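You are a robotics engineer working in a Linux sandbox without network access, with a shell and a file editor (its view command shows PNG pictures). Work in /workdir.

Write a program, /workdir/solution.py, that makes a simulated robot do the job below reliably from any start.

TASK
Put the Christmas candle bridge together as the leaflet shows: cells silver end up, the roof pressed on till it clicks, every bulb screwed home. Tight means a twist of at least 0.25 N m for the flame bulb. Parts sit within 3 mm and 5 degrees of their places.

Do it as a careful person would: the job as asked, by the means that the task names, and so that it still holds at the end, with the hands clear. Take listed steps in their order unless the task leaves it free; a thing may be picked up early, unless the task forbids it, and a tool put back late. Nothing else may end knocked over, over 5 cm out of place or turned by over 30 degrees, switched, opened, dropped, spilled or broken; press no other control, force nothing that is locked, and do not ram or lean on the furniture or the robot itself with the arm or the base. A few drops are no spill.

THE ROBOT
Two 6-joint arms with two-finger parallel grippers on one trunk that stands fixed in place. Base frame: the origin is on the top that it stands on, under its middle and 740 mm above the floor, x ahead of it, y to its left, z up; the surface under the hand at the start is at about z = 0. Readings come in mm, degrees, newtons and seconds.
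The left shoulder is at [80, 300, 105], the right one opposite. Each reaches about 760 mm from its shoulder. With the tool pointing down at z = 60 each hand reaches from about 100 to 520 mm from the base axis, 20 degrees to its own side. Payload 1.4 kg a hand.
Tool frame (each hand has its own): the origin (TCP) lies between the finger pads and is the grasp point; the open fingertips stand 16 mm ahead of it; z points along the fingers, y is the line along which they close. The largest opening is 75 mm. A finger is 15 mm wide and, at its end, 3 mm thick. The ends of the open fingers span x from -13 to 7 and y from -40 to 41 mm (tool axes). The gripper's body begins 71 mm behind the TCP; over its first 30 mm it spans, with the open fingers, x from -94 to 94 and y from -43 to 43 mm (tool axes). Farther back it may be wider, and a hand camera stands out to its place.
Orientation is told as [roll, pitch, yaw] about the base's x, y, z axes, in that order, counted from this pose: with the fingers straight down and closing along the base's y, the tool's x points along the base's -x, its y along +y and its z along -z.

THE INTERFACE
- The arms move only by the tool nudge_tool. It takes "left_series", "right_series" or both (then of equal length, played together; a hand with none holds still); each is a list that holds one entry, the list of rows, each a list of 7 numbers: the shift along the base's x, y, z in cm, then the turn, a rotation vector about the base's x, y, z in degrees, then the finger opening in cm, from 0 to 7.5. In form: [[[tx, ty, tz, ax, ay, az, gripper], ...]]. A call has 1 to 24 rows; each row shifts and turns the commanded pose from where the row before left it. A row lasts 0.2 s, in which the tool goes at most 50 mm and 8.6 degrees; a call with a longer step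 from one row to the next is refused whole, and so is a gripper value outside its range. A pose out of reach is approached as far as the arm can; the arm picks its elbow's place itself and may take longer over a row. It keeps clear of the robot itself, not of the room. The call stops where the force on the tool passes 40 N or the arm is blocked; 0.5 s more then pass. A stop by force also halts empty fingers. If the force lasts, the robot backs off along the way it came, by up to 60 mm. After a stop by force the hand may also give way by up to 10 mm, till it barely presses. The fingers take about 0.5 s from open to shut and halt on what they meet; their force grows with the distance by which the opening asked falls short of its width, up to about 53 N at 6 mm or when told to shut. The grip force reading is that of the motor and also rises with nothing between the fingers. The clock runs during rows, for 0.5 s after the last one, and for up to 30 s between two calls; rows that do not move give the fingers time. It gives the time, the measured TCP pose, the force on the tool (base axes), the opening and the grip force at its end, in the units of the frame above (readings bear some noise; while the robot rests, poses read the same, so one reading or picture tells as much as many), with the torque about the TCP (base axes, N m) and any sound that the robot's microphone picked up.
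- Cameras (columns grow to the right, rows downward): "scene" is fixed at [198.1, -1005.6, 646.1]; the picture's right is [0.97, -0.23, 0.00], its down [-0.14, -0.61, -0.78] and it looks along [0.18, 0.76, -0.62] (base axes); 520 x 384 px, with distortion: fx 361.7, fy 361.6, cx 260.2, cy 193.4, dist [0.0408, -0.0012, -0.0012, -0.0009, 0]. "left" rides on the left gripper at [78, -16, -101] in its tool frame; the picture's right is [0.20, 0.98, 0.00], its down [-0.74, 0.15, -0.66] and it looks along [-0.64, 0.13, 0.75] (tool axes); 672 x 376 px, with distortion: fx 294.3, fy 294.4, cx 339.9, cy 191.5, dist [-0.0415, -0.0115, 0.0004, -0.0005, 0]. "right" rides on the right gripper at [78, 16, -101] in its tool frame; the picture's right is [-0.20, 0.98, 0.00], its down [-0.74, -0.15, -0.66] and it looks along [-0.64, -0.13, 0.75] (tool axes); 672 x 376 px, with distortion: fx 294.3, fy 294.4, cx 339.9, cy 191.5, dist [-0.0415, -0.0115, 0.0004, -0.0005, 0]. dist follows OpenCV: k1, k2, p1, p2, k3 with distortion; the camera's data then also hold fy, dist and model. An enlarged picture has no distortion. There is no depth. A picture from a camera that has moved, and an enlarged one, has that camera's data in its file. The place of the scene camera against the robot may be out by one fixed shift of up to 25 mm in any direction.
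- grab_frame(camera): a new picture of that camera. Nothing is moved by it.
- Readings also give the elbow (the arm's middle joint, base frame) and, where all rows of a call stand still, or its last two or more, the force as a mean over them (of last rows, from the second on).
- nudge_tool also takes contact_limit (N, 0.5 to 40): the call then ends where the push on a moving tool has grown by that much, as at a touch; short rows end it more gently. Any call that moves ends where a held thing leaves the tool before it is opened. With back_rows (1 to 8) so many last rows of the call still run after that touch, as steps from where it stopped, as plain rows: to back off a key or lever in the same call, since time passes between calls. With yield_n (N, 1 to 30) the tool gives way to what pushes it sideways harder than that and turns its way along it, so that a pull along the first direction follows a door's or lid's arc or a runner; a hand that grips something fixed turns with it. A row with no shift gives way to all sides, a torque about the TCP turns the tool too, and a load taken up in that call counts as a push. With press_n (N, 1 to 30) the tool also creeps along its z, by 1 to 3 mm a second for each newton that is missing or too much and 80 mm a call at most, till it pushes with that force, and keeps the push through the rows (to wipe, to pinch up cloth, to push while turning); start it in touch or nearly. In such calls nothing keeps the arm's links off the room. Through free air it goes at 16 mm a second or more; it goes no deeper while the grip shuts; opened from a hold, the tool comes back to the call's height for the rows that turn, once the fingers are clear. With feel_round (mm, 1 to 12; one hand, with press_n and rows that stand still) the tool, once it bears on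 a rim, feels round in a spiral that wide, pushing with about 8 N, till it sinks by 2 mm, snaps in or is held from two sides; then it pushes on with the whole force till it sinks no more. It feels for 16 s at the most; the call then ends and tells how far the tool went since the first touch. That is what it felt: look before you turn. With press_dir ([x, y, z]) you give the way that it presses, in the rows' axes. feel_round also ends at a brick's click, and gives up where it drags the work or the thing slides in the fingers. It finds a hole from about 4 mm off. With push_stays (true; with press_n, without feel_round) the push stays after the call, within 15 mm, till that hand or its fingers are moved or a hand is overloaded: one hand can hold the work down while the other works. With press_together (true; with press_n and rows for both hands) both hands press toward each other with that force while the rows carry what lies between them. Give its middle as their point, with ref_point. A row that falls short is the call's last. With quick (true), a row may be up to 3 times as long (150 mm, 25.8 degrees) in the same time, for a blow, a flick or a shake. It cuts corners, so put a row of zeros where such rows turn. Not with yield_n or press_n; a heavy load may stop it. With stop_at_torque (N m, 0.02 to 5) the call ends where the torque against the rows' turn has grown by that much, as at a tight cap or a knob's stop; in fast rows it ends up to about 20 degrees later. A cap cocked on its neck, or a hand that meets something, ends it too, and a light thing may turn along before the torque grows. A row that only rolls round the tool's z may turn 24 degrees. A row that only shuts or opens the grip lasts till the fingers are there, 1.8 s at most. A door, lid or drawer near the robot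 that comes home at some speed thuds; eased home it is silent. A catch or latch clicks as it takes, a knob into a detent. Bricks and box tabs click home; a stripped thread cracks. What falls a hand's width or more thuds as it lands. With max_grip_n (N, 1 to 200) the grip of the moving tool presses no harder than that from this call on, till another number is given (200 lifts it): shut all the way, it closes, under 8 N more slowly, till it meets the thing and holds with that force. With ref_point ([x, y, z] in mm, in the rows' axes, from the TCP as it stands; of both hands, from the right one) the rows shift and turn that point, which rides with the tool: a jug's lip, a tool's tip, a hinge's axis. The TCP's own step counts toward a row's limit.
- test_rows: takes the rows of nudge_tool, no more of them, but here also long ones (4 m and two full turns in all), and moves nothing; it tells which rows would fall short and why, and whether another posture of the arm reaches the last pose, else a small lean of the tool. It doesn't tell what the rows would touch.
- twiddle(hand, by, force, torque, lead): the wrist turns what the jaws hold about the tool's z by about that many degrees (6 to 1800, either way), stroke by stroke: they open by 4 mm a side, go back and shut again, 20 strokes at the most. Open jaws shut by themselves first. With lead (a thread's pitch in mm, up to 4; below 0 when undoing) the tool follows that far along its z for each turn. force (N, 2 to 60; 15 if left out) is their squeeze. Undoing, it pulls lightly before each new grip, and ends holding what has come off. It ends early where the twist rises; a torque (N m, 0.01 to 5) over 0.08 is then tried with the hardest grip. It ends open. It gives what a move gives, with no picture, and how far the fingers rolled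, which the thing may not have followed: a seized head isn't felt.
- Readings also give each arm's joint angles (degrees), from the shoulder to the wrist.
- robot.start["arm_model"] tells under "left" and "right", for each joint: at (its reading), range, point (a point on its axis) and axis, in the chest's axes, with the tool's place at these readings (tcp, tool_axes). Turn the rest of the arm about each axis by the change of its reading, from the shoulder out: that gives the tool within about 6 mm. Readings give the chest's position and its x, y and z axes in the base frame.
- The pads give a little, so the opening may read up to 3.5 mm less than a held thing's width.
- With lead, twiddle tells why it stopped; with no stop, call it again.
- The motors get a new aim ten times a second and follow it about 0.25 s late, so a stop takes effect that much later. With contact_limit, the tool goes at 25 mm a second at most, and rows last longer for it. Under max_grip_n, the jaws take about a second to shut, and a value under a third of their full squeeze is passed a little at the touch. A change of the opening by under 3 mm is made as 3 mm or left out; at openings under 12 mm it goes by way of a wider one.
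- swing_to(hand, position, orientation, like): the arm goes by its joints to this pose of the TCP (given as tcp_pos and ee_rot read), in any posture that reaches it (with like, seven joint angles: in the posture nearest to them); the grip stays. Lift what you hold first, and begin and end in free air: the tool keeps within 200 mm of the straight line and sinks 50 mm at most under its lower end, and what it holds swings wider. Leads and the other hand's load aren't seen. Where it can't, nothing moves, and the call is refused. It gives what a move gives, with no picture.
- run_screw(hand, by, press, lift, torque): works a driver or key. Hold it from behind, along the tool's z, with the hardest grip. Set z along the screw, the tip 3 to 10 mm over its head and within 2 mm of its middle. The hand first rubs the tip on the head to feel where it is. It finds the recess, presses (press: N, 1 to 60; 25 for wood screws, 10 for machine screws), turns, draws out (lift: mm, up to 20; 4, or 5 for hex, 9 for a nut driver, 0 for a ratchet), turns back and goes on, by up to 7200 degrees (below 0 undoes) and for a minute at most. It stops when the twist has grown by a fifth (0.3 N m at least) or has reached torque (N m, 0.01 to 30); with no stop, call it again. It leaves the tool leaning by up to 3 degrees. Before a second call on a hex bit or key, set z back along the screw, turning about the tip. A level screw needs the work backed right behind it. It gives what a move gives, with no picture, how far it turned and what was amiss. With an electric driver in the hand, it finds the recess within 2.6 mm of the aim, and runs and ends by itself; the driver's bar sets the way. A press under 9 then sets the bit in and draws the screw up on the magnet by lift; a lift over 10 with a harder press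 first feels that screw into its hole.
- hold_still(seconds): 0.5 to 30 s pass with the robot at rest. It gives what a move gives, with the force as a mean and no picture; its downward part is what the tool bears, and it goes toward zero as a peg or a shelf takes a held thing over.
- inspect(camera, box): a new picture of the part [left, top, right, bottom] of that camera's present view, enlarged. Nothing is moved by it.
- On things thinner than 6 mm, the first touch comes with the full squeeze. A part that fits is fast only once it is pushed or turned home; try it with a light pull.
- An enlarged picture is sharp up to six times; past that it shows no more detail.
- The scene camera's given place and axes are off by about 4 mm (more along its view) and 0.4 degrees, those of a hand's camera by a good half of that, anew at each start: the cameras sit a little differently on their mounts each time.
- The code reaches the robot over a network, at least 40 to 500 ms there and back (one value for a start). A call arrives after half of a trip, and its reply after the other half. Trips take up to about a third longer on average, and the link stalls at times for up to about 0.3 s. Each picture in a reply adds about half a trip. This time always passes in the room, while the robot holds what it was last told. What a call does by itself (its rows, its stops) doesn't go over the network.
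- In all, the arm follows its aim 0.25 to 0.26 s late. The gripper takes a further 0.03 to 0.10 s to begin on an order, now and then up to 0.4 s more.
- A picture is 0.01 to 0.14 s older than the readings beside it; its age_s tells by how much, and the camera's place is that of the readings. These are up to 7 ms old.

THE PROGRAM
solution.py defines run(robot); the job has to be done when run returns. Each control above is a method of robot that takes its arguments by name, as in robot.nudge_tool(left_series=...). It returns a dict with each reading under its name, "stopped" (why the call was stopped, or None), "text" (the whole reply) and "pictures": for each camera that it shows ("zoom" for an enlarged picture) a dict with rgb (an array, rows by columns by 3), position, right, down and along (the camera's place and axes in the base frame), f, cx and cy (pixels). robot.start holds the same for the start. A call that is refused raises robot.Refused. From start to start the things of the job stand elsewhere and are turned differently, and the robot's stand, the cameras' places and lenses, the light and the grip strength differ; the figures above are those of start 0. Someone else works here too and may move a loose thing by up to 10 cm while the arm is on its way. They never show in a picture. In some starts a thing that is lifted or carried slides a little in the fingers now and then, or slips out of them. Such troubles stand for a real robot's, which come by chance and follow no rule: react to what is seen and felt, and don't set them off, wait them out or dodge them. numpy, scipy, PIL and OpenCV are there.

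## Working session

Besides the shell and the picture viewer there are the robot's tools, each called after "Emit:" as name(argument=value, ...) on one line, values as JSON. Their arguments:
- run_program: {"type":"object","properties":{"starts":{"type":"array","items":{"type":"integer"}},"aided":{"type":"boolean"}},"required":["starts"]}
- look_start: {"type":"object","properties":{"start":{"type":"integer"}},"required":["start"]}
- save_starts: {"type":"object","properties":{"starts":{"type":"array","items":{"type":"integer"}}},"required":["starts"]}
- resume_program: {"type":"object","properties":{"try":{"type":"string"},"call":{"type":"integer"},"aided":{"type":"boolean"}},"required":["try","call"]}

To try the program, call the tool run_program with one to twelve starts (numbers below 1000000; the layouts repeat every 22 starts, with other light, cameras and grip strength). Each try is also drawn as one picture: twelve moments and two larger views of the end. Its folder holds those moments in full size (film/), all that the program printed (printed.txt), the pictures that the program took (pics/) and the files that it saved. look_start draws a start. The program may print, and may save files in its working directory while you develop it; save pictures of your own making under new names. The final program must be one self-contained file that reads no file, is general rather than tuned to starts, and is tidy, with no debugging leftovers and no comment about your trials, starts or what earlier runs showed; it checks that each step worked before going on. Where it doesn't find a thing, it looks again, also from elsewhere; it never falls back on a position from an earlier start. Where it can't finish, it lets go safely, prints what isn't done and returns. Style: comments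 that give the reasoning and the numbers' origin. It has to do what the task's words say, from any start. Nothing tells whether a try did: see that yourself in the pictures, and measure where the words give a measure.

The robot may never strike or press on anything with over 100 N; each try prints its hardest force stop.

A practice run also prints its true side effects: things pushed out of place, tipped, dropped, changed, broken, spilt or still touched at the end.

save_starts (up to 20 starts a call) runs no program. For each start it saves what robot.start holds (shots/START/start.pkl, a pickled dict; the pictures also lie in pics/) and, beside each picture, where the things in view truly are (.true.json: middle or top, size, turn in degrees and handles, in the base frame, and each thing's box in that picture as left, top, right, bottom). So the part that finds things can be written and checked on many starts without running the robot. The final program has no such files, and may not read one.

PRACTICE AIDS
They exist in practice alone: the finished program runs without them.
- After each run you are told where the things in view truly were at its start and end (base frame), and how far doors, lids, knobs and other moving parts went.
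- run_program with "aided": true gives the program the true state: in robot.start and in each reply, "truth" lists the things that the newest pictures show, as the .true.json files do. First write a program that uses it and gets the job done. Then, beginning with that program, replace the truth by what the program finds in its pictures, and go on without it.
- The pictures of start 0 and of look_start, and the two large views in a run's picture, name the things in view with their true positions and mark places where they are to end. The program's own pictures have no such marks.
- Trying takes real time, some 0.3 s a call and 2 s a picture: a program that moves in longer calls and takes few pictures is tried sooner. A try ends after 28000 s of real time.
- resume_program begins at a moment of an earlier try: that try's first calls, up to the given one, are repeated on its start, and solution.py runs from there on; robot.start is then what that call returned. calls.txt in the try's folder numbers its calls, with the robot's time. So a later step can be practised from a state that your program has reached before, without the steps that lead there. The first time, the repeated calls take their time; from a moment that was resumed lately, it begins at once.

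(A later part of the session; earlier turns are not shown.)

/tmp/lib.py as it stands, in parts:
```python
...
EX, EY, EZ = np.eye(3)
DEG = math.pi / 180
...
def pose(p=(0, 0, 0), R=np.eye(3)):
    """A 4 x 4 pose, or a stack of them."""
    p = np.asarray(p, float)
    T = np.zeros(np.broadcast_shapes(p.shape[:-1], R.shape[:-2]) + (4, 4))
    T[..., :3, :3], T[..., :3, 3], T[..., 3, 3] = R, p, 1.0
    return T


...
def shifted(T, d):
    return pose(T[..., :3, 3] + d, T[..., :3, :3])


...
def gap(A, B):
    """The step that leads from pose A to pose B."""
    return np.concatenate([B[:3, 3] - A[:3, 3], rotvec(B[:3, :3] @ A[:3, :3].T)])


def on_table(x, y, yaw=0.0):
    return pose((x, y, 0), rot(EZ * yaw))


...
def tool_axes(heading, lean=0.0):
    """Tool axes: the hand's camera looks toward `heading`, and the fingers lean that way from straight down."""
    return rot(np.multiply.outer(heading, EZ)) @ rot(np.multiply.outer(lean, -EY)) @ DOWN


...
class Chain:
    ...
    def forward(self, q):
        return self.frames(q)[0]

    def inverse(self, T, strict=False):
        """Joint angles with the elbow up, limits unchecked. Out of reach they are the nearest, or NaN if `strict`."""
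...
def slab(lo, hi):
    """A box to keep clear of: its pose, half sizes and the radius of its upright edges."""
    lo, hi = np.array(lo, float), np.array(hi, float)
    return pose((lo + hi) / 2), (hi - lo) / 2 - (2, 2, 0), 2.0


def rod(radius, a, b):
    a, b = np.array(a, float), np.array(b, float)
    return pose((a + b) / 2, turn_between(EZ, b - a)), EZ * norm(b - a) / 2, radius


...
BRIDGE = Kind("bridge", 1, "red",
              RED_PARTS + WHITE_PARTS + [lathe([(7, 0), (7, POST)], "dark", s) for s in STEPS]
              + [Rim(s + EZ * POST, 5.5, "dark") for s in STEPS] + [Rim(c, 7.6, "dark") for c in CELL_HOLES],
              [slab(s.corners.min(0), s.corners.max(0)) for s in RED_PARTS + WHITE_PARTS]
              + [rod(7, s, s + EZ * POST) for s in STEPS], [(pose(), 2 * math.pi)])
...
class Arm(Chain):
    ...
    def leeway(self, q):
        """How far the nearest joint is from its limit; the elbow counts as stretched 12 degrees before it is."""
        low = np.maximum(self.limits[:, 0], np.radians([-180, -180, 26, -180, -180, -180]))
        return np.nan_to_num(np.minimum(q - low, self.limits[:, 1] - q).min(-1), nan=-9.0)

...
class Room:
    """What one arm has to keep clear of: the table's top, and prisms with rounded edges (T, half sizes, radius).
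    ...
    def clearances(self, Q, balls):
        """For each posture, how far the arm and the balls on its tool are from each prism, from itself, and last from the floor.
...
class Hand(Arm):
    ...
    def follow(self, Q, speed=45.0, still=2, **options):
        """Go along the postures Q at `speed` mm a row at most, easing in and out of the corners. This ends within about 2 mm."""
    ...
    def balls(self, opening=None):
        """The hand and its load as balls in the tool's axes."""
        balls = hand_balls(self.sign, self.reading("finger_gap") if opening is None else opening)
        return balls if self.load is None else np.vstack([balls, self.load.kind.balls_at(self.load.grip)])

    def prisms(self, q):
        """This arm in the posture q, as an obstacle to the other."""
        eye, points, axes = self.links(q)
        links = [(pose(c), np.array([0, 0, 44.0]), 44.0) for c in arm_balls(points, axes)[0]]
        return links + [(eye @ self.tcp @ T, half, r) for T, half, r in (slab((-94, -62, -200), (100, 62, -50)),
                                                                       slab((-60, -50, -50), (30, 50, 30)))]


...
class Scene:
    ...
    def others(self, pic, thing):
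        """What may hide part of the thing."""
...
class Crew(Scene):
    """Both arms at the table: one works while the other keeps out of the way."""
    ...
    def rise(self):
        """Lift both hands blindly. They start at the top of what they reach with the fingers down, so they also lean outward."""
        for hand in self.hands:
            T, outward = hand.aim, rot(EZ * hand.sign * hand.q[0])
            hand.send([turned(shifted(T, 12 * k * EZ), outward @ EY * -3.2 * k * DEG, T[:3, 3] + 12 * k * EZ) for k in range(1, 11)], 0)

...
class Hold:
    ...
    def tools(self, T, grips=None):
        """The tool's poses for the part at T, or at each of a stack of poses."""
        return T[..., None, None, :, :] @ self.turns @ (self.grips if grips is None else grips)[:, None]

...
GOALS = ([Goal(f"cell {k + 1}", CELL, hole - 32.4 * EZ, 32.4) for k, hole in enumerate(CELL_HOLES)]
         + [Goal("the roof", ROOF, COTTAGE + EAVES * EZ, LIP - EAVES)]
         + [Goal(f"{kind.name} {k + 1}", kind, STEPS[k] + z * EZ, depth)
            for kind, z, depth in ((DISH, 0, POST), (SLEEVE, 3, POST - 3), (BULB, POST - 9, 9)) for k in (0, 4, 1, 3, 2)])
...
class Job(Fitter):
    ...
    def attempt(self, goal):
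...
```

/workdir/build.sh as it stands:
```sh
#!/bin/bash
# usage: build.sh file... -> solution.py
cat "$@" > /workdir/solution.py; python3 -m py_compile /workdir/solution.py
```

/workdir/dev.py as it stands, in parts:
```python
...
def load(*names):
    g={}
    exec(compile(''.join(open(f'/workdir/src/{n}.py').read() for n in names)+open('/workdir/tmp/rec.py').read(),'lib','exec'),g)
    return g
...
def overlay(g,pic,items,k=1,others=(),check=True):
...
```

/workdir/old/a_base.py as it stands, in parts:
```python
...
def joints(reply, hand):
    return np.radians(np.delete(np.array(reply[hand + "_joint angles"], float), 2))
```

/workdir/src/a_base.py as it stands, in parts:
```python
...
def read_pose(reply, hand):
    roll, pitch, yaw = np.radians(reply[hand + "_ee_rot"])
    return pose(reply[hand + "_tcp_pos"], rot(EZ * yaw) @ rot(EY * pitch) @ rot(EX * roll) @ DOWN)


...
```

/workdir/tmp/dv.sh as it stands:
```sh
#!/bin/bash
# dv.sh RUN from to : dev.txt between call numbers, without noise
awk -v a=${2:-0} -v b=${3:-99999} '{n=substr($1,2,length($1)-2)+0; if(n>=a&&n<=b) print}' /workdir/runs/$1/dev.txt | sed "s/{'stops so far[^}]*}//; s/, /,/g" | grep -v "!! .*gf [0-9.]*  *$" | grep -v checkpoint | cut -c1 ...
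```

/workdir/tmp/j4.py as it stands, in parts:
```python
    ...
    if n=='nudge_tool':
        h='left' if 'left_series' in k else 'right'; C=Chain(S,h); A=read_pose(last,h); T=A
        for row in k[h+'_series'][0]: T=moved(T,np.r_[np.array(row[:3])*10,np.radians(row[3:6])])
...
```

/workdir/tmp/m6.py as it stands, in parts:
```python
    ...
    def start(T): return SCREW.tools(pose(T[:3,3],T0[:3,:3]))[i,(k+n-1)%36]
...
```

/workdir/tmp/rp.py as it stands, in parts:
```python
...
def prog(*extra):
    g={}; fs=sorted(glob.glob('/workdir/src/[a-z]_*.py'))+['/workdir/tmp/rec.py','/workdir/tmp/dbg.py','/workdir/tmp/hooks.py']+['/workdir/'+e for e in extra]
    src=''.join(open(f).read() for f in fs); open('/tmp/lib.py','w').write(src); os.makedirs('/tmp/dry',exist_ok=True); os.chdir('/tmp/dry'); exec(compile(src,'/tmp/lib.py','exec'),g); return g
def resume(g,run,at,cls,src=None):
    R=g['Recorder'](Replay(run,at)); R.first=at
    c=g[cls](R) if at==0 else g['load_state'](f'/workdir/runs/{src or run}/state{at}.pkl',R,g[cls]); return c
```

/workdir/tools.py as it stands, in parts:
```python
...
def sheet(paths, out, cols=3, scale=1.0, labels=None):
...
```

```bash
cd /workdir && for s in 2 3 5 9 11; do echo "--- $s"; grep "==\|TROUBLE" runs/025_start$s/dev.txt | grep -v "'screw', 'settle'" | sed "s/\['.*, '\([a-z_]*\)', '\([a-z_]*\)'\]/<\1.\2>/" | cut -c1-95 | awk '/==/{g=$3" "$4; next} {print g": "$0}' | head -32; done
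```

```text
--- 2
dish 4: [423] TROUBLE the dish does not go in <attempt.thread>
bulb 5: [938] TROUBLE the bridge is not where it was <sight.view>
bulb 5: [941] TROUBLE the right arm was stopped on its way: stopped in row 17 (right hand): the force o
bulb 5: [942] TROUBLE out of reach <lay.go>
bulb 5: [943] TROUBLE out of reach <lay.go>
bulb 5: [944] TROUBLE out of reach <lay.go>
bulb 5: [970] TROUBLE the bridge is not where it was <sight.view>
bulb 5: [971] TROUBLE out of reach <lay.go>
bulb 5: [972] TROUBLE out of reach <lay.go>
bulb 5: [973] TROUBLE out of reach <lay.go>
bulb 5: [977] TROUBLE the right arm was stopped on its way: out of reach <lay.go>
bulb 5: [978] TROUBLE out of reach <lay.go>
bulb 5: [979] TROUBLE out of reach <lay.go>
--- 3
dish 1: [222] TROUBLE the right arm was stopped on its way: out of reach <take.go>
dish 1: [228] TROUBLE the dish is not where it was <fetch.take>
dish 4: [382] TROUBLE the left arm was stopped on its way: out of reach <take.go>
dish 3: [420] TROUBLE the left arm was stopped on its way: out of reach <take.go>
dish 3: [429] TROUBLE the left arm was stopped on its way: out of reach <take.go>
dish 3: [434] TROUBLE the left arm was stopped on its way: out of reach <take.go>
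dish 3: [439] TROUBLE the left arm was stopped on its way: out of reach <take.go>
dish 3: [449] TROUBLE the left arm was stopped on its way: out of reach <take.go>
dish 3: [454] TROUBLE the left arm was stopped on its way: out of reach <take.go>
dish 3: [544] TROUBLE the way is out of reach <line_up.straight>
bulb 1: [906] TROUBLE the bridge is not where it was <examine.view>
bulb 1: [921] TROUBLE no free way <look_from.go>
bulb 5: [961] TROUBLE the bridge is not where it was <sight.view>
bulb 5: [986] TROUBLE the bridge is not where it was <sight.view>
bulb 5: [987] TROUBLE out of reach <lay.go>
bulb 5: [1037] TROUBLE the bridge is not where it was <sight.view>
bulb 5: [1067] TROUBLE the bridge is not where it was <sight.view>
bulb 5: [1094] TROUBLE the bridge is not where it was <sight.view>
bulb 5: [1135] TROUBLE the bridge is not where it was <sight.view>
bulb 2: [1298] TROUBLE the bridge is not where it was <sight.view>
bulb 2: [1362] TROUBLE the bridge is not where it was <sight.view>
bulb 2: [1363] TROUBLE out of reach <lay.go>
bulb 2: [1390] TROUBLE the bridge is not where it was <sight.view>
bulb 2: [1414] TROUBLE the bridge is not where it was <sight.view>
bulb 2: [1417] TROUBLE the left arm was stopped on its way: out of reach <lay.go>
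bulb 2: [1419] TROUBLE out of reach <lay.go>
bulb 2: [1421] TROUBLE the left arm was stopped on its way: it ended far from its aim <lay.go>
bulb 2: [1424] TROUBLE the left arm was stopped on its way: out of reach <lay.go>
bulb 2: [1425] TROUBLE out of reach <lay.go>
bulb 2: [1426] TROUBLE out of reach <lay.go>
bulb 2: [1427] TROUBLE out of reach <lay.go>
bulb 2: [1428] TROUBLE out of reach <lay.go>
--- 5
dish 2: [203] TROUBLE the right hand was stopped: it ended far from its aim <take.straight>
dish 4: [290] TROUBLE the way is out of reach <line_up.straight>
sleeve 3: [533] TROUBLE the way is out of reach <take.straight>
bulb 1: [585] TROUBLE the bulb is not where it was <fetch.take>
bulb 1: [603] TROUBLE the bridge is not where it was <sight.view>
bulb 1: [631] TROUBLE the bridge is not where it was <sight.view>
bulb 5: [828] TROUBLE the bridge is not where it was <sight.view>
bulb 5: [829] TROUBLE out of reach <lay.go>
bulb 5: [830] TROUBLE out of reach <lay.go>
bulb 5: [831] TROUBLE out of reach <lay.go>
bulb 5: [837] TROUBLE the right hand was stopped: stopped in row 4 (right hand): the force on the tool 
bulb 5: [838] TROUBLE out of reach <lay.go>
bulb 5: [872] TROUBLE the bridge is not where it was <sight.view>
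--- 9
dish 4: [335] TROUBLE the dish does not go in <attempt.thread>
bulb 1: [648] TROUBLE the right hand was stopped: it ended far from its aim <take.straight>
bulb 1: [657] TROUBLE the bulb is not where it was <fetch.take>
bulb 1: [679] TROUBLE the bridge is not where it was <sight.view>
bulb 1: [685] TROUBLE the right hand was stopped: stopped in row 4 (right hand): the force on the tool 
bulb 1: [686] TROUBLE out of reach <lay.go>
bulb 1: [693] TROUBLE the right hand was stopped: stopped in row 5 (right hand): the force on the tool 
bulb 1: [694] TROUBLE out of reach <lay.go>
bulb 1: [724] TROUBLE the bridge is not where it was <sight.view>
bulb 5: [872] TROUBLE the right hand does not get to its place <take.settle>
bulb 4: [1179] TROUBLE out of reach <lay.go>
bulb 3: [1430] TROUBLE the bridge is not where it was <sight.view>
bulb 3: [1455] TROUBLE the bridge is not where it was <sight.view>
bulb 3: [1491] TROUBLE the bridge is not where it was <sight.view>
bulb 3: [1505] TROUBLE the bulb is not where it was <fetch.take>
bulb 3: [1533] TROUBLE the bridge is not where it was <sight.view>
bulb 3: [1560] TROUBLE the bridge is not where it was <sight.view>
bulb 3: [1561] TROUBLE out of reach <lay.go>
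bulb 3: [1562] TROUBLE out of reach <lay.go>
bulb 3: [1563] TROUBLE out of reach <lay.go>
bulb 3: [1590] TROUBLE the bridge is not where it was <sight.view>
bulb 3: [1597] TROUBLE the right hand was stopped: stopped in row 5 (right hand): the arm was blocked (
bulb 3: [1628] TROUBLE the bridge is not where it was <sight.view>
--- 11
dish 4: [220] TROUBLE the right hand does not get to its place <take.settle>
bulb 1: [581] TROUBLE the bridge is not where it was <sight.view>
bulb 2: [856] TROUBLE the bridge is not where it was <sight.view>
bulb 2: [857] TROUBLE out of reach <lay.go>
bulb 2: [858] TROUBLE out of reach <lay.go>
bulb 2: [859] TROUBLE out of reach <lay.go>
bulb 2: [860] TROUBLE out of reach <lay.go>
bulb 4: [1033] TROUBLE the bridge is not where it was <sight.view>
bulb 3: [1204] TROUBLE the bridge is not where it was <sight.view>
bulb 3: [1230] TROUBLE the bridge is not where it was <sight.view>
bulb 3: [1258] TROUBLE the bridge is not where it was <sight.view>
bulb 3: [1279] TROUBLE the way down to the bulb is not free <fetch.take>
bulb 3: [1285] TROUBLE the bulb is not where it was <fetch.take>
bulb 3: [1288] TROUBLE the right arm was stopped on its way: it ended far from its aim <look_from.go>
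bulb 3: [1435] TROUBLE the bulb is not where it was <fetch.take>
bulb 3: [1445] TROUBLE the right hand does not get to its place <take.settle>
bulb 3: [1459] TROUBLE the right arm was stopped on its way: it ended far from its aim <lay.go>
bulb 3: [1621] TROUBLE the bulb is not where it was <fetch.take>
bulb 3: [1640] TROUBLE the bridge is not where it was <sight.view>
bulb 3: [1667] TROUBLE the bridge is not where it was <sight.view>
bulb 3: [1702] TROUBLE the bridge is not where it was <sight.view>
```

```bash
cd /workdir && tmp/dv.sh 025_start4 595 630 | cut -c1-260; ls runs/025_start4/pics | sed -n 1,3p; ls runs/025_start4/pics | grep -n "^06[01]"; cat tmp/t5.py; cat tmp/rp.py
```

```text
[595]   examine sleeve 3 99/110 112/153 [-0.4,-0.1,0.6] [0.5,-1.0] bridge [-4.0,0.4,-0.4]
[595] == bulb 1
[595] choose bulb 1 4 cost 0.2 
[595] take bulb right [483.0,-447.0,10.0] tilt 90 lean 70 w 20.6
[604]   taken [0.0,-0.1,-1.3,-0.3,-0.6,-0.3] 57/57 F[-0.3,0.7,-0.7] M[-0.03,-0.04,0.03] gap 20.0 gf 15.9  
[604] thread bulb 1 lean 69
[607]   sight [0.7,-0.6,25.8] tilt [-0.1,-0.0] 25/29 33/35 
[610] TROUBLE the bridge is not where it was ['thread','line_up','sight','view']
[611] lay [131.0,-142.0,27.0]
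[616]   !! right F[-0.3,-0.1,5.7] M[-0.88,-0.2,0.1] gap 20.0 gf 15.5 stopped in row 3 (right hand): the force on the tool passed its limit at 48 N (the readings are from 
[617]   astray [-2.8,-2.4,26.8,-0.7,2.2,-0.2] F[0.6,-0.2,-0.2] M[0.02,-0.02,-0.02] gap 20.0 gf 16.2  
[617] TROUBLE the right hand was stopped: stopped in row 3 (right hand): the force on the tool passed its limit at 48 N (the readings are from after the stop); the comman
[618] lay [159.0,45.0,18.0]
[624]   press 3 (4,) 2.7  F[-1.0,-0.9,7.1] M[-0.05,0.05,-0.01] gap 20.0 gf 15.9  
[627] search (array([ 127.59193621,-144.87695026,  57.8603674 ]),) {'least': 1}
[630] searched cell:0 roof:0 dish:0 sleeve:0 bulb:5 bulb strip:1 peg strip:1 cell block:1
[630] == bulb 1
[630] choose bulb 1 5 cost 3.1 stations
[630] take bulb right [161.0,-630.0,11.0] tilt 90 lean -55 w 20.6
000_left.json
000_left.png
000_right.json
41:060_right.json
42:060_right.png
from rp import *
g=prog(); globals().update({k:v for k,v in g.items() if k[0]!='_'})
TOP=Kind("dish",5,"warm",[Rim((0,0,10.8),20.65,"yellow"),lathe([(20.65, 0), (20.65, 10.8)])],[],[])
ims=[]
for f in sorted(glob.glob('/workdir/runs/02[34]*/d*_done.jpg')):
    run=f.split('/')[-2]; n=int(f.split('/')[-1][1:5])
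    if not os.path.exists(f'/workdir/runs/{run}/state{n}.pkl'): continue
    c=resume(g,run,n,'Fitter'); D=c.robot.robot.D; name,k,r,_=D['log'][n-1]
    hand=[h for h in c.hands if h.hand==k['camera']][0]; hand.note_picture=lambda p:None
    pic=c.picture(hand,r['pictures']['zoom'])
    t=min(c.placed(),key=lambda t:norm(pic.project(apply(c.where(t),t.kind.centre))-(336,188))-30*PARTS.index(t.kind))
    T=c.where(t); S=spread((0.7,0.7,3),(2,2,0.01))
    fit=c.fit(pic,t,S); out=f'{run} {n} {t.kind.name} {fit.hits}/{fit.total} {f2((inv(T)@fit.T)[:3,3],1)} col {f2(c.colours(pic,t,T))}'
    if t.kind is DISH:
        fit=fit_edges([(pic,c.others(pic,t))],TOP.pieces,T,S,(8,4,2)); out+=f' top {fit.hits}/{fit.total} {f2((inv(T)@fit.T)[:3,3],1)}'
        cv2.imwrite(f'/tmp/dry/o{len(ims)}.png',overlay(g,pic,[(TOP.pieces,fit.T)],1,c.others(pic,t))); ims.append(f'/tmp/dry/o{len(ims)}.png')
    if t.kind is CELL and len(ims)<9 and n<110:
        cv2.imwrite(f'/tmp/dry/o{len(ims)}.png',overlay(g,pic,[(CELL.pieces,fit.T)],1,c.others(pic,t))); ims.append(f'/tmp/dry/o{len(ims)}.png')
    print(out)
os.system('cd /workdir; python3 tools.py /tmp/sheet.png 3 0.7 '+' '.join(ims[:9]))
# offline replay of a logged try with the present code: G=prog(); c=resume(G,run,checkpoint)
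from dev import *
import traceback
class End(Exception): pass
class Replay:
    class Refused(Exception): pass
    def __init__(s,run,at=0):
        s.D=loadlog(run); s.first=s.D.get('first',0); s.n=max(at-s.first,0); s.start=s.D['start'] if s.n==0 else s.D['log'][s.n-1][2]
    def __getattr__(s,name):
        def f(**k):
            if s.n>=len(s.D['log']): raise End('log ends')
            n,kk,r,_=s.D['log'][s.n]
            if n!=name: raise End(f'call {s.n+s.first+1}: {name} instead of {n}')
            s.n+=1; return r
        return f
def prog(*extra):
    g={}; fs=sorted(glob.glob('/workdir/src/[a-z]_*.py'))+['/workdir/tmp/rec.py','/workdir/tmp/dbg.py','/workdir/tmp/hooks.py']+['/workdir/'+e for e in extra]
    src=''.join(open(f).read() for f in fs); open('/tmp/lib.py','w').write(src); os.makedirs('/tmp/dry',exist_ok=True); os.chdir('/tmp/dry'); exec(compile(src,'/tmp/lib.py','exec'),g); return g
def resume(g,run,at,cls,src=None):
    R=g['Recorder'](Replay(run,at)); R.first=at
    c=g[cls](R) if at==0 else g['load_state'](f'/workdir/runs/{src or run}/state{at}.pkl',R,g[cls]); return c
```

```bash
cd /workdir && cat dev.py; cat > tmp/v1.py <<'E'
# replay up to the first 'bridge is not where' and show the pictures
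from rp import *
import sys
g=prog(); globals().update({k:v for k,v in g.items() if k[0]!='_'})
ims=[]
for run,at in [a.split(':') for a in sys.argv[1:]]:
    c=resume(g,run,int(at),'Job'); g['_C'][:]=[c]
    f0=g['Scene'].fit; last=[]
    def fit(s,pic,thing,S,*a,**k):
        r=f0(s,pic,thing,S,*a,**k)
        if thing is s.bridge: last.append((pic,r,s.others(pic,thing)))
        return r
    g['Scene'].fit=fit
    try: c.attempt(GOALS[len(c.done)])
    except Exception as e: print(run,at,repr(e))
    g['Scene'].fit=f0
    for pic,r,o in last[-2:]:
        print(pic.enlarged,r.hits,r.total)
        cv2.imwrite(f'/tmp/dry/o{len(ims)}.png',overlay(g,pic,[(BRIDGE.pieces,r.T)],1,o)); ims.append(f'/tmp/dry/o{len(ims)}.png')
os.system('cd /workdir; python3 tools.py /tmp/sheet.png 2 1 '+' '.join(ims[:9]))
E
./py tmp/v1.py 025_start4:595 025_start4:796 025_start4:1158
```

```text
import sys,pickle,json,glob,os,time,re
import numpy as np, cv2
np.set_printoptions(suppress=True,linewidth=200,precision=2)
from tools import sheet
def load(*names):
    g={}
    exec(compile(''.join(open(f'/workdir/src/{n}.py').read() for n in names)+open('/workdir/tmp/rec.py').read(),'lib','exec'),g)
    return g
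def loadpic(path):
    d=json.load(open(path[:-4]+'.json')); d['rgb']=cv2.cvtColor(cv2.imread(path),cv2.COLOR_BGR2RGB); return d
def overlay(g,pic,items,k=1,others=(),check=True):
    im=cv2.resize(cv2.cvtColor(pic.rgb.clip(0,255).astype(np.uint8),cv2.COLOR_RGB2BGR),None,fx=k,fy=k,interpolation=cv2.INTER_CUBIC)
    for pieces,T in items:
        X,uv,n,o=g['edge_points'](pic,pieces,T,others,4)
        if not len(X): continue
        d,good=g['find_edges'](pic,uv,n,np.array([str(s.colour) for s in pieces])[o],3)
        for p,a,b in zip(uv,d,good):
            cv2.circle(im,tuple(np.round(((p+.5)*k-.5)*8).astype(int).tolist()),8,(0,255,0) if b and abs(a)<1.3 else (255,0,255),-1,shift=3)
    return im
ALL=[os.path.basename(f)[:-3] for f in sorted(glob.glob('/workdir/src/[a-z]_*.py'))]
def draw(g,c,pic,k=1.0):
    im=cv2.resize(cv2.cvtColor(pic.rgb.clip(0,255).astype(np.uint8),cv2.COLOR_RGB2BGR),None,fx=k,fy=k,interpolation=cv2.INTER_CUBIC)
    for t in c.things+[c.leaflet]*bool(c.leaflet):
        T=c.where(t); p=None
        for s in t.kind.pieces:
            C=pic.outline(s.corners,T)
            if C is not None:
                p=((pic.pixels(C).clip(-4e3,4e3)+.5)*k-.5); cv2.polylines(im,[np.round(p*8).astype(np.int32)],True,(0,255,0) if t.sightings>2 else (255,0,255),1,cv2.LINE_AA,3)
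        if p is not None and t.kind.name not in('bridge','leaflet'): cv2.putText(im,t.kind.name[:6]+str(t.sightings),tuple((p.max(0)).astype(int).tolist()),0,.4,(0,255,255),1,cv2.LINE_AA)
    return im

class LazyPic(dict):
    def __missing__(s,k):
        if k!='rgb': raise KeyError(k)
        return cv2.cvtColor(cv2.imread(s.path),cv2.COLOR_BGR2RGB)
def loadlog(run):
    D=pickle.load(open(f'/workdir/runs/{run}/log.pkl','rb'))
    fs=sorted((f for f in glob.glob(f'/workdir/runs/{run}/pics/*.png') if not os.path.basename(f).startswith('000')),key=lambda f:int(os.path.basename(f).split('_')[0]))
    P=[(r['pictures'],c) for n,k,r,_ in D['log'] for c in r.get('pictures',{})]
    for (d,c),f in zip(P,fs[len(fs)-len(P):]):
        assert c in f; d[c]=LazyPic(d[c]); d[c].path=f
    return D
025_start4 595 Trouble('the bridge is not where it was')
True 33 35
True 16 23
025_start4 796 Trouble('the bridge is not where it was')
True 24 29
025_start4 1158 Trouble('the bridge is not where it was')
True 39 43
True 22 24
```

View /tmp/sheet.png

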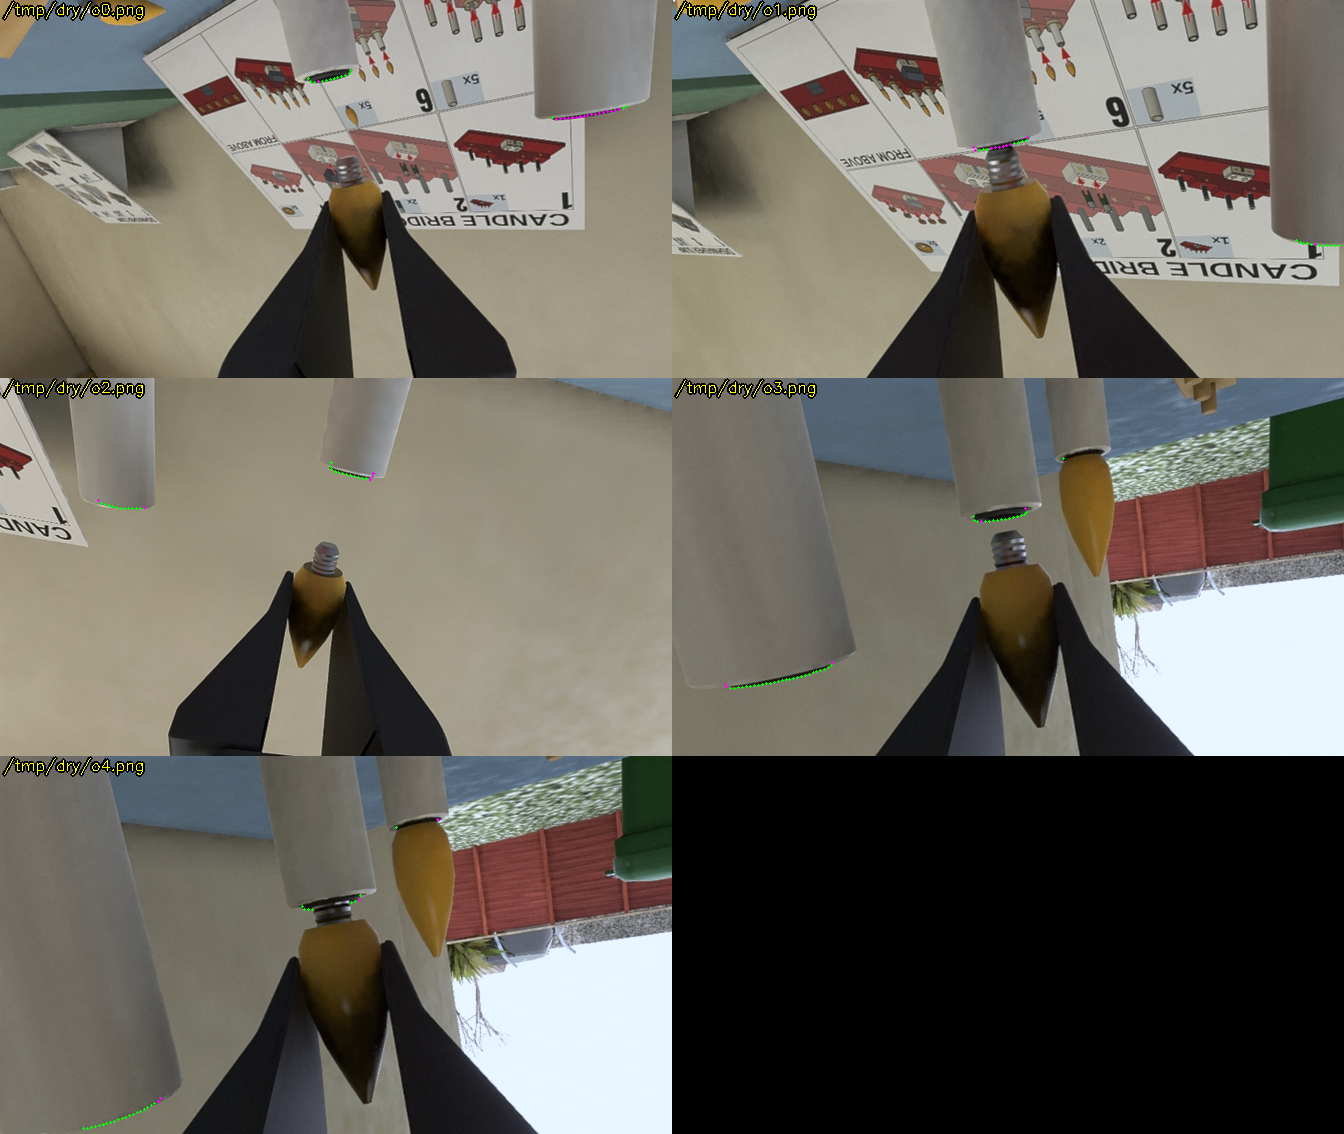

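```bash
cd /workdir && for s in 0 12; do echo "--- $s"; W=120 tmp/dv.sh 025_start$s 0 150 | sed 's/M\[[^]]*\]//' | head -42; done
```

```text
--- 0
[39] search () {}
[48] searched cell:2 roof:1 dish:5 sleeve:5 bulb:5 bulb strip:1 peg strip:1 cell block:1
[48] == cell 1
[48] choose cell 1 2 cost 0.7 
[48] take cell right [200.0,-477.0,-0.0] tilt 0 lean 5 w 14
[57]   taken [-0.7,-0.5,-1.4,0.6,0.3,-0.2] 80/94 F[0.3,1.1,-0.8]  gap 12.9 gf 24.4  
[57] thread cell 1 lean 5
[60]   SLID [-1.0,-0.3,2.7,-0.2,-0.1,0.0]
[60]   sight [0.0,-1.5,7.6] tilt [0.0,0.2] 76/88 268/291 
[62]   sight [1.7,-0.2,2.6] tilt [0.3,-0.3] 79/87 235/284 
[64]   sight [1.7,-0.4,2.8] tilt [0.3,-0.2] 62/86 250/286 
[66]   sight [0.2,0.5,3.2] tilt [0.1,-0.3] 73/83 247/289 
[67]   swing [-0.8,1.6,-1.5] tilt [1.1,-0.2] F[-2.2,-0.8,-1.2]  gap 12.9 gf 24.3  
[68]   swing [-1.1,1.6,-2.4] tilt [1.4,-0.1] F[-2.5,-1.4,2.9]  gap 12.9 gf 23.3  
[69]   swing [-1.5,1.5,-3.0] tilt [1.7,-0.1] F[-1.7,-1.4,11.0]  gap 12.9 gf 23.8  
[70]   sight [-1.2,0.8,-3.1] tilt [1.6,-0.1] 52/66 225/272 
[71]   press 8 (16,) 0.2 [-1.3,1.4,-3.2] tilt [1.7,-0.2] F[-0.9,-1.4,10.0]  gap 12.9 gf 23.9  
[72]   sight [-1.1,1.1,-3.1] tilt [1.7,-0.2] 45/59 229/273 
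[73]   press 8 (16,) -0.1 [-1.3,1.6,-3.1] tilt [1.7,-0.3] F[-1.6,-1.1,7.7]  gap 12.9 gf 23.7  
[74]   sight [-1.1,1.4,-3.0] tilt [1.7,-0.4] 38/59 234/271 
[76]   press 14 (11,) 0.5 [-2.3,2.5,-3.5] tilt [1.7,-0.5] F[0.6,-0.8,14.6]  gap 12.6 gf 31.5  
[77]   sight [-1.0,1.9,-3.0] tilt [1.5,-0.7] 53/62 229/267 
[79]   press 20 (9,) 0.1 [-1.4,2.4,-3.5] tilt [1.4,-0.9] F[0.1,-2.4,20.4]  gap 12.2 gf 53.4  
[80]   sight [-0.8,2.4,-3.3] tilt [1.2,-1.0] 51/60 233/267 
[82]   press 25 (8,) 2.8 [-2.6,2.8,-6.0] tilt [1.6,-1.1] F[-0.4,-1.6,23.2]  gap 12.2 gf 53.2  
[83]   sight [-0.6,2.1,-5.6] tilt [1.4,-1.3] 47/50 167/263 
[85]   press 30 (7,) 2.5 [-1.4,2.8,-8.0] tilt [1.4,-1.5] F[-1.2,-2.9,30.7]  gap 12.2 gf 52.3  
[86]   sight [-0.2,1.6,-7.7] tilt [1.4,-1.5] 46/46 212/269 
[87]   press 2  -6.6 [3.0,2.8,-1.2] tilt [1.3,-1.5] F[-2.2,-1.1,0.5]  gap 12.2 gf 53.5  
[89]   astray [0.3,0.0,5.8,-0.0,-0.2,-0.0] F[-2.4,-1.4,-1.0]  gap 22.4 gf 0.1  
[92]   examine cell 1 32/81 343/343 NONE bridge [0.1,0.7,0.0]
[93]   examine cell 1 28/79 358/359 NONE bridge [0.1,0.7,-0.0]
[96]   examine cell 1 14/66 261/306 NONE bridge [0.1,0.7,0.0]
[99]   examine cell 1 13/59 277/314 NONE bridge [0.0,0.6,-0.0]
[99] TROUBLE it does not sit in its place ['<module>','run','achieve','attempt']
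[100] search (array([ 254.61537113,-120.73145307, 242.58897061]),) {'least': 1}
--- 12
[38] search () {}
[45] searched cell:2 roof:1 dish:5 sleeve:5 bulb:5 bulb strip:1 peg strip:1 cell block:1
[45] == cell 1
[45] choose cell 1 2 cost 1.0 
[45] take cell right [248.0,-202.0,-0.0] tilt 0 lean 5 w 14
[57]   taken [-0.4,-0.4,-0.8,0.2,0.3,-0.3] 67/96 F[1.3,-0.2,-0.9]  gap 12.7 gf 23.6  
[57] thread cell 1 lean 5
[60]   sight [0.8,0.6,9.6] tilt [0.1,-0.0] 75/89 270/328 
[64]   sight [1.0,-0.1,3.8] tilt [0.7,0.9] 74/91 242/325 
[66]   sight [1.0,-0.0,3.6] tilt [0.8,0.8] 71/90 234/327 
[68]   sight [0.8,-0.2,3.4] tilt [0.8,0.9] 65/88 230/327 
[70]   sight [0.7,0.8,1.4] tilt [1.1,1.5] 74/87 244/327 
[72]   sight [0.3,0.7,1.0] tilt [1.1,1.6] 60/86 249/328 
[73]   swing [-0.7,-0.1,-0.1] tilt [1.3,1.8] F[-2.5,-2.1,-1.3]  gap 12.7 gf 23.4  
[74]   swing [-1.1,-0.4,-1.9] tilt [1.6,2.0] F[-1.6,-1.2,1.6]  gap 12.7 gf 23.3  
[75]   swing [-1.2,-0.6,-2.4] tilt [1.6,2.1] F[0.4,0.8,7.8]  gap 12.7 gf 23.5  
[76]   sight [-0.8,-0.6,-2.9] tilt [1.7,2.2] 53/59 242/321 
[77]   press 8 (16,) 0.0 [-0.5,-0.8,-2.5] tilt [1.6,2.3] F[0.2,0.9,8.8]  gap 12.7 gf 23.1  
[78]   sight [-0.8,-0.8,-2.9] tilt [1.7,2.4] 53/59 247/325 
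[79]   press 8 (16,) 0.0 [-0.4,-1.0,-2.5] tilt [1.6,2.5] F[0.3,1.7,8.1]  gap 12.7 gf 22.7  
[80]   sight [-0.7,-0.9,-3.0] tilt [1.7,2.5] 49/57 258/326 
[82]   press 14 (11,) 0.6 [-0.6,-2.3,-3.2] tilt [1.4,2.7] F[-2.7,0.1,12.3]  gap 12.7 gf 29.3  
[83]   sight [-0.6,-1.1,-3.1] tilt [1.6,2.7] 50/57 241/325 
[85]   press 20 (9,) 1.0 [0.1,-1.4,-3.9] tilt [1.5,2.9] F[-0.5,1.9,20.6]  gap 12.7 gf 35.5  
[86]   sight [-0.4,-1.1,-4.0] tilt [1.6,3.2] 40/46 251/336 
[88]   press 25 (8,) 1.9 [-2.0,-2.8,-5.6] tilt [1.7,3.4] F[-0.3,2.2,25.7]  gap 12.4 gf 59.3  
[89]   sight [0.1,-1.3,-5.0] tilt [1.6,3.6] 43/50 226/337 
[91]   press 30 (7,) 2.7 [-0.3,-2.2,-7.9] tilt [1.6,3.7] F[-0.9,2.6,27.8]  gap 12.4 gf 59.0  
[92]   sight [0.9,-0.4,-7.4] tilt [1.5,3.5] 52/55 203/335 
[93]   press 2  -6.2 [3.5,1.4,-1.1] tilt [1.6,3.6] F[-4.0,-1.5,-0.2]  gap 12.4 gf 58.4  
[95]   astray [-0.6,0.4,5.3,0.1,0.2,0.1] F[-2.4,-2.1,-1.1]  gap 22.4 gf 0.1  
[96]   examine cell 1 39/103 228/353 NONE bridge [-1.0,-4.5,-0.0]
[97]   examine cell 1 46/104 234/366 NONE bridge [-1.0,-4.5,-0.0]
[100]   examine cell 1 18/64 191/289 NONE bridge [0.2,-3.1,-0.1]
[103]   examine cell 1 22/78 144/199 NONE bridge [0.2,-2.1,-0.0]
[103] TROUBLE it does not sit in its place ['<module>','run','achieve','attempt']
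[104] search (array([ 411.94953319,-218.32707879, 180.05974871]),) {'least': 1}
```

```bash
cd /workdir && W=110 tmp/dv.sh 025_start9 255 335 | sed 's/M\[[^]]*\]//' | head -70
```

```text
[255]   sight [-0.6,-0.1,3.0] tilt [-1.0,0.3] 96/101 322/332 
[256]   swing [-0.9,0.5,-0.2] tilt [-0.5,0.6] F[-1.3,-1.3,0.7]  gap 39.7 gf 15.8  
[257]   swing [-0.3,-0.2,-0.7] tilt [-0.4,0.9] F[-4.0,-2.0,4.1]  gap 39.7 gf 15.9  
[258]   sight [0.3,-1.2,-0.3] tilt [-0.7,0.9] 93/101 309/330 
[259]   swing [-0.4,-0.5,3.3] tilt [-1.3,0.6] F[1.9,0.3,-0.2]  gap 39.7 gf 15.6  
[260]   sight [0.3,-0.6,3.0] tilt [-1.3,0.6] 96/102 289/330 
[261]   swing [-0.9,-1.1,-0.5] tilt [-0.7,0.9] F[-1.9,-0.6,-0.4]  gap 39.7 gf 16.2  
[262]   swing [-0.1,-1.4,-0.6] tilt [-0.5,1.2] F[-3.9,-0.8,2.8]  gap 39.7 gf 15.8  
[263]   swing [0.7,-2.5,-1.2] tilt [-0.4,1.7] F[-4.6,-0.2,5.9]  gap 39.7 gf 16.4  
[264]   sight [1.4,-1.6,-0.8] tilt [-0.8,1.8] 96/103 310/332 
[265]   swing [-0.9,-0.8,1.6] tilt [-1.1,1.2] F[2.4,1.8,0.9]  gap 39.7 gf 16.1  
[266]   sight [-0.7,-0.7,1.3] tilt [-1.2,1.2] 96/102 285/331 
[268]   sight [1.6,-0.1,3.9] tilt [-1.7,1.0] 95/102 321/337 
[270]   sight [0.1,-0.9,2.3] tilt [-1.4,1.2] 95/102 318/329 
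[272]   sight [0.0,-1.2,2.4] tilt [-1.4,1.2] 96/103 319/329 
[273]   swing [0.3,-1.0,-0.6] tilt [-1.0,1.4] F[-0.2,-0.2,0.2]  gap 39.7 gf 17.3  
[274]   swing [1.2,-1.3,-1.5] tilt [-0.9,1.6] F[-5.1,-1.3,4.5]  gap 39.7 gf 16.1  
[275]   sight [1.5,-2.4,-0.8] tilt [-1.1,1.6] 97/102 307/329 
[276]   swing [0.4,-2.5,3.8] tilt [-1.8,1.3] F[0.6,1.1,0.4]  gap 39.7 gf 16.1  
[277]   sight [0.8,-2.4,3.3] tilt [-1.8,1.2] 96/101 317/337 
[279]   sight [2.3,-2.6,4.6] tilt [-0.7,-0.3] 93/98 325/338 
[281]   sight [1.9,-2.8,3.8] tilt [-0.5,-0.2] 93/100 320/335 
[283]   sight [-0.5,-1.5,1.6] tilt [-0.1,-0.0] 99/103 307/319 
[285]   sight [0.7,-1.0,3.3] tilt [-0.2,-0.1] 96/102 317/328 
[286]   swing [-0.1,-1.5,-1.1] tilt [0.5,0.3] F[-0.2,0.4,5.6]  gap 39.7 gf 15.9  
[287]   sight [0.2,-2.0,-0.8] tilt [0.3,0.4] 98/101 297/317 
[288]   swing [0.2,-2.0,3.7] tilt [-0.2,0.3] F[2.0,0.4,0.1]  gap 39.7 gf 15.8  
[289]   sight [0.3,-1.8,3.7] tilt [-0.3,0.3] 96/102 289/337 
[291]   sight [0.2,-1.7,3.3] tilt [-0.2,0.3] 97/103 322/337 
[293]   sight [-0.1,-1.0,3.0] tilt [-0.2,0.4] 97/102 314/329 
[295]   sight [-0.1,-0.9,3.0] tilt [-0.2,0.4] 95/102 315/329 
[297]   sight [0.2,-1.1,3.0] tilt [-0.2,0.4] 96/102 314/330 
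[298]   swing [1.0,-0.9,-1.0] tilt [0.4,0.7] F[-0.7,-0.5,2.6]  gap 39.6 gf 16.3  
[299]   swing [1.3,-1.1,-1.4] tilt [0.6,0.8] F[-3.8,0.3,5.6]  gap 39.6 gf 16.6  
[300]   sight [1.8,-1.3,-1.1] tilt [0.4,0.8] 99/102 301/324 
[301]   swing [2.2,-1.5,2.3] tilt [-0.2,0.6] F[3.3,0.8,-0.4]  gap 39.6 gf 15.9  
[302]   sight [2.5,-1.2,2.4] tilt [-0.2,0.5] 96/102 285/332 
[304]   sight [1.2,-1.4,2.6] tilt [-0.3,0.5] 96/102 297/330 
[306]   sight [0.7,-1.1,3.1] tilt [-0.3,0.5] 95/102 315/330 
[307]   swing [-1.9,-1.2,-1.4] tilt [0.5,1.0] F[-3.5,-2.6,1.5]  gap 39.6 gf 16.1  
[308]   swing [-1.6,-1.2,-1.7] tilt [0.6,1.1] F[-1.8,0.3,5.4]  gap 39.6 gf 16.0  
[309]   sight [-0.9,-2.1,-1.0] tilt [0.3,1.0] 92/98 299/322 
[310]   swing [-0.5,-1.5,2.2] tilt [-0.0,0.7] F[0.0,0.7,-0.9]  gap 39.6 gf 15.7  
[311]   sight [-0.2,-1.5,2.2] tilt [-0.2,0.7] 95/102 277/325 
[313]   sight [1.0,-1.2,3.6] tilt [-0.3,0.6] 95/101 283/334 
[314]   swing [0.2,-1.7,-0.6] tilt [0.4,0.9] F[-1.1,0.4,3.0]  gap 39.6 gf 16.1  
[315]   swing [0.3,-1.8,-1.0] tilt [0.4,1.0] F[-2.9,0.3,6.2]  gap 39.6 gf 16.2  
[316]   sight [0.5,-1.4,-1.1] tilt [0.3,1.0] 99/102 304/322 
[317]   swing [0.1,-0.8,3.0] tilt [-0.3,0.7] F[3.5,0.6,0.2]  gap 39.6 gf 15.9  
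[318]   sight [0.4,-0.7,3.1] tilt [-0.3,0.5] 96/102 282/330 
[320]   sight [0.0,-1.1,2.2] tilt [-0.1,0.6] 96/102 317/330 
[322]   sight [-0.2,-1.7,2.8] tilt [-0.2,0.5] 96/102 314/325 
[324]   sight [0.1,-2.4,2.7] tilt [-0.2,0.5] 97/102 310/325 
[326]   sight [0.8,-2.7,3.2] tilt [-0.3,0.5] 97/102 321/335 
[328]   sight [1.0,-2.9,3.3] tilt [-0.4,0.5] 94/101 313/336 
[330]   sight [0.6,-1.9,2.7] tilt [-0.3,0.6] 96/102 313/326 
[331]   swing [1.4,-1.4,-1.1] tilt [0.4,0.9] F[0.1,-0.3,2.7]  gap 39.6 gf 16.7  
[332]   swing [2.1,-2.6,-1.5] tilt [0.4,1.6] F[-4.2,-0.6,5.1]  gap 39.6 gf 16.1  
[333]   sight [3.1,-2.5,-1.2] tilt [0.2,1.6] 96/101 311/329 
[334]   swing [1.8,-2.3,2.3] tilt [-0.2,1.1] F[2.5,1.1,0.0]  gap 39.6 gf 16.2  
[335]   sight [2.0,-2.0,2.5] tilt [-0.4,1.0] 97/103 278/332 
[335] TROUBLE the dish does not go in ['achieve','attempt','thread']
```

```bash
cd /workdir && cat > tmp/oor.py <<'E'
from dev import *
for run in sorted(glob.glob('/workdir/runs/025_*')):
    D=pickle.load(open(run+'/log.pkl','rb'))
    for i,(n,k,r,_) in enumerate(D['log']):
        if 'out of reach' in r['text']:
            h='left' if 'left_series' in k else 'right'
            t=r['text']; j=t.find('out of reach')
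            print(run[-7:],i+1,h,len(k[h+'_series'][0]),r[h+'_tcp_pos'],r[h+'_joint angles'],'|',t[max(j-40,0):j+150].replace('\n',' / '))
E
./py tmp/oor.py | cut -c1-330; python3 - <<'E'
import pickle
D=pickle.load(open('/workdir/shots/0/start.pkl','rb')); print(D['arm_model']['left']['range'])
E
```

```text
start11 689 right 3 [410.7, -447.4, 132.3] [-20.5, 12.4, 0.0, 89.6, 55.7, 98.9, 13.8] | lbow: [132.0, -327.1, 362.9] / right hand out of reach, approached as far as the arm can: row 1 (row 1: the arm can't take that pose from this posture; short by 0.0 mm and 4.0 degrees) / right j
start11 979 right 3 [413.5, -376.2, 153.5] [-8.9, 11.0, 0.0, 86.0, 66.1, 107.4, 43.8] | lbow: [129.1, -311.2, 364.0] / right hand out of reach, approached as far as the arm can: row 1 (row 1: the arm can't take that pose from this posture; short by 0.0 mm and 3.0 degrees) / right j
start11 1286 right 4 [541.4, -292.9, 66.4] [-1.2, 57.7, 0.0, 31.3, 83.9, 92.5, 34.6] | lbow: [303.2, -305.0, 246.3] / right hand out of reach, approached as far as the arm can: row 1 (row 1: joint 4 at its end (1 is at the shoulder); short by 5.0 mm and 2.0 degrees) / right joints
_start2 921 right 3 [412.9, -141.7, 131.9] [26.7, 23.2, 0.0, 74.2, 71.0, 87.9, -31.7] | lbow: [171.2, -244.0, 348.1] / right hand out of reach, approached as far as the arm can: row 1 (row 1: the arm can't take that pose from this posture; short by 0.0 mm and 3.0 degrees) / right j
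_start2 940 right 20 [114.8, -21.1, 107.5] [114.3, -6.1, 0.0, 163.9, -60.6, 170.8, -3.9] | elbow: [63.1, -306.9, 368.1] / right hand out of reach, approached as far as the arm can: row 16 (row 16: the arm would meet the robot's body; short by 8.0 mm and 2.0 degrees) / right joints all
_start2 976 right 12 [42.7, 141.4, 77.7] [105.7, 32.5, 0.0, 80.2, 61.6, 112.1, -86.5] | elbow: [16.1, -144.0, 328.1] / right hand out of reach, approached as far as the arm can: row 7 (row 7: the arm would meet the robot's body; short by 13.0 mm and 6.0 degrees) / right joints allo
_start3 221 right 11 [112.0, 181.7, 76.9] [84.7, 45.7, 0.0, 50.8, 73.5, 106.1, 66.3] | _elbow: [79.0, -92.0, 288.9] / right hand out of reach, approached as far as the arm can: row 8 (row 8: the arm would meet the robot's body; short by 12.0 mm and 4.0 degrees) / right joints allo
_start3 381 left 14 [125.5, 200.0, 59.5] [71.2, -33.1, 0.0, 142.2, 71.3, 114.5, 77.6] | t_elbow: [20.1, 418.0, 325.9] / left hand out of reach, approached as far as the arm can: row 11 (row 11: the arm would meet the robot's body; short by 7.0 mm and 0.0 degrees) / right_tcp_pos: [
_start3 419 left 21 [124.4, 200.9, 58.4] [77.7, -31.8, 0.0, 142.6, 72.6, 118.8, 82.0] | t_elbow: [35.1, 415.8, 329.0] / left hand out of reach, approached as far as the arm can: row 18 (row 18: the arm would meet the robot's body; short by 7.0 mm and 3.0 degrees) / right_tcp_pos: [
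_start3 428 left 24 [123.0, 197.0, 56.9] [68.4, -40.7, 0.0, 145.5, 65.0, 109.4, 56.6] | ft_elbow: [4.1, 441.0, 304.9] / left hand out of reach, approached as far as the arm can: row 23 (row 23: the arm would meet the robot's body; short by 6.0 mm and 3.0 degrees) / right_tcp_pos: [
_start3 433 left 16 [125.4, 198.5, 59.4] [75.8, -32.1, 0.0, 142.3, 72.9, 117.7, 86.6] | t_elbow: [30.1, 417.1, 328.9] / left hand out of reach, approached as far as the arm can: row 13 (row 13: the arm would meet the robot's body; short by 6.0 mm and 3.0 degrees) / right_tcp_pos: [
_start3 438 left 11 [120.2, 201.2, 54.3] [70.2, -40.8, 0.0, 146.2, 65.5, 110.1, 55.4] | ft_elbow: [8.0, 443.1, 305.0] / left hand out of reach, approached as far as the arm can: row 8 (row 8: the arm would meet the robot's body; short by 4.0 mm and 1.0 degrees) / right_tcp_pos: [13
_start3 448 left 19 [124.6, 198.4, 58.7] [70.5, -33.1, 0.0, 142.3, 71.6, 113.7, 81.6] | t_elbow: [18.8, 417.1, 326.0] / left hand out of reach, approached as far as the arm can: row 16 (row 16: the arm would meet the robot's body; short by 7.0 mm and 3.0 degrees) / right_tcp_pos: [
_start3 453 left 15 [124.1, 197.6, 56.2] [71.1, -30.6, 0.0, 141.9, 73.1, 114.0, 90.6] | t_elbow: [23.0, 408.0, 332.0] / left hand out of reach, approached as far as the arm can: row 12 (row 12: the arm would meet the robot's body; short by 5.0 mm and 2.0 degrees) / right_tcp_pos: [
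_start3 1416 left 15 [174.9, -42.2, 76.6] [89.3, -5.3, 0.0, 144.3, -15.6, 134.4, 10.7] | t_elbow: [59.9, 304.1, 368.0] / left hand out of reach, approached as far as the arm can: row 8 (row 8: the arm would meet the robot's body; short by 14.0 mm and 1.0 degrees) / right_tcp_pos: [1
_start3 1418 left 5 [174.8, -42.1, 76.4] [89.3, -5.3, 0.0, 144.3, -15.6, 134.4, 10.7] | t_elbow: [59.9, 304.1, 368.0] / left hand out of reach, approached as far as the arm can: row 1 (row 1: the arm would meet the robot's body; short by 11.0 mm and 0.0 degrees) / right_tcp_pos: [1
_start3 1423 left 20 [167.7, -101.1, 53.2] [85.2, 7.6, 0.0, 128.4, -5.3, 118.1, 6.6] | t_elbow: [64.8, 245.0, 367.1] / left hand out of reach, approached as far as the arm can: row 13 (row 13: the arm would meet the robot's body; short by 8.0 mm and 4.0 degrees) / right_tcp_pos: [
[[-148.0, 173.0], [-88.0, 118.0], [0.0, 0.0], [2.0, 175.0], [-88.0, 88.0], [2.0, 178.0], [-118.0, 118.0]]
```

```bash
cd /workdir && cat > tmp/body.py <<'E'

def run(robot):
    c=Crew(robot); c.rise(); L,R=c.hands
    L.follow(np.radians([[-75,0,80,80,90,0]])); R.follow(np.radians([[0,0,80,80,90,0]]))
    c.site=on_table(400,0); out=[]; rng=np.random.default_rng(1)
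    fixed=[rod(58, (-12, 0, 0), (-12, 0, 115)), rod(30, (22, 0, 60), (-175, 0, 600))]
    for a in c.hands:
        foot=a.base[:3,3]*(1,1,0); fixed+=[rod(50, foot, foot + 140 * EZ), slab(foot - (40, 106, 0), foot + (40, 106, 22))]
    room=Room(R,fixed+L.prisms(L.q),-500); balls=R.balls(75)
    q0=R.inverse(R.aim)
    while len(out)<700:
        T=pose(rng.uniform((-120,-480,10),(260,300,150)),tool_axes(rng.uniform(-3.14,3.14),rng.uniform(-45,75)*DEG))
        q=R.inverse(T,True)
        if not R.leeway(q)>3*DEG: continue
        up=R.inverse(shifted(T,rng.uniform(60,250)*EZ+rng.normal(size=3)*(60,60,0)),True)
        mid=up if R.leeway(up)>3*DEG and rng.random()<.7 else (q0+q)/2
        A=np.linspace(q0,mid,9)[1:]; B=np.linspace(mid,q,80)
        cl=lambda Q:np.delete(room.clearances(Q,balls),-2,1).min(1)
        if cl(A).min()<25: continue
        k=cl(B)
        if k.min()>12: continue
        i=np.argmax(k<28); j=np.argmax(k<-25) if (k<-25).any() else 79
        Q=np.vstack([A,B[np.linspace(max(i-6,0),j,16).round().astype(int)]])
        P=[R.aim]+list(R.forward(Q)); rows=[[*(gap(a,b)[:3]/10),*np.degrees(gap(a,b)[3:]),4.0] for a,b in zip(P,P[1:])]
        try: r=robot.test_rows(right_series=[rows])
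        except robot.Refused as e: continue
        out.append((Q,r['text']))
    pickle.dump(dict(out=out,L=L.q,start={k:v for k,v in robot.start.items()}),open('body.pkl','wb')); print(out[0][1][:600])
E
./build.sh src/[a-z]_*.py tmp/rec.py tmp/body.py
```

```text
(no output)
```

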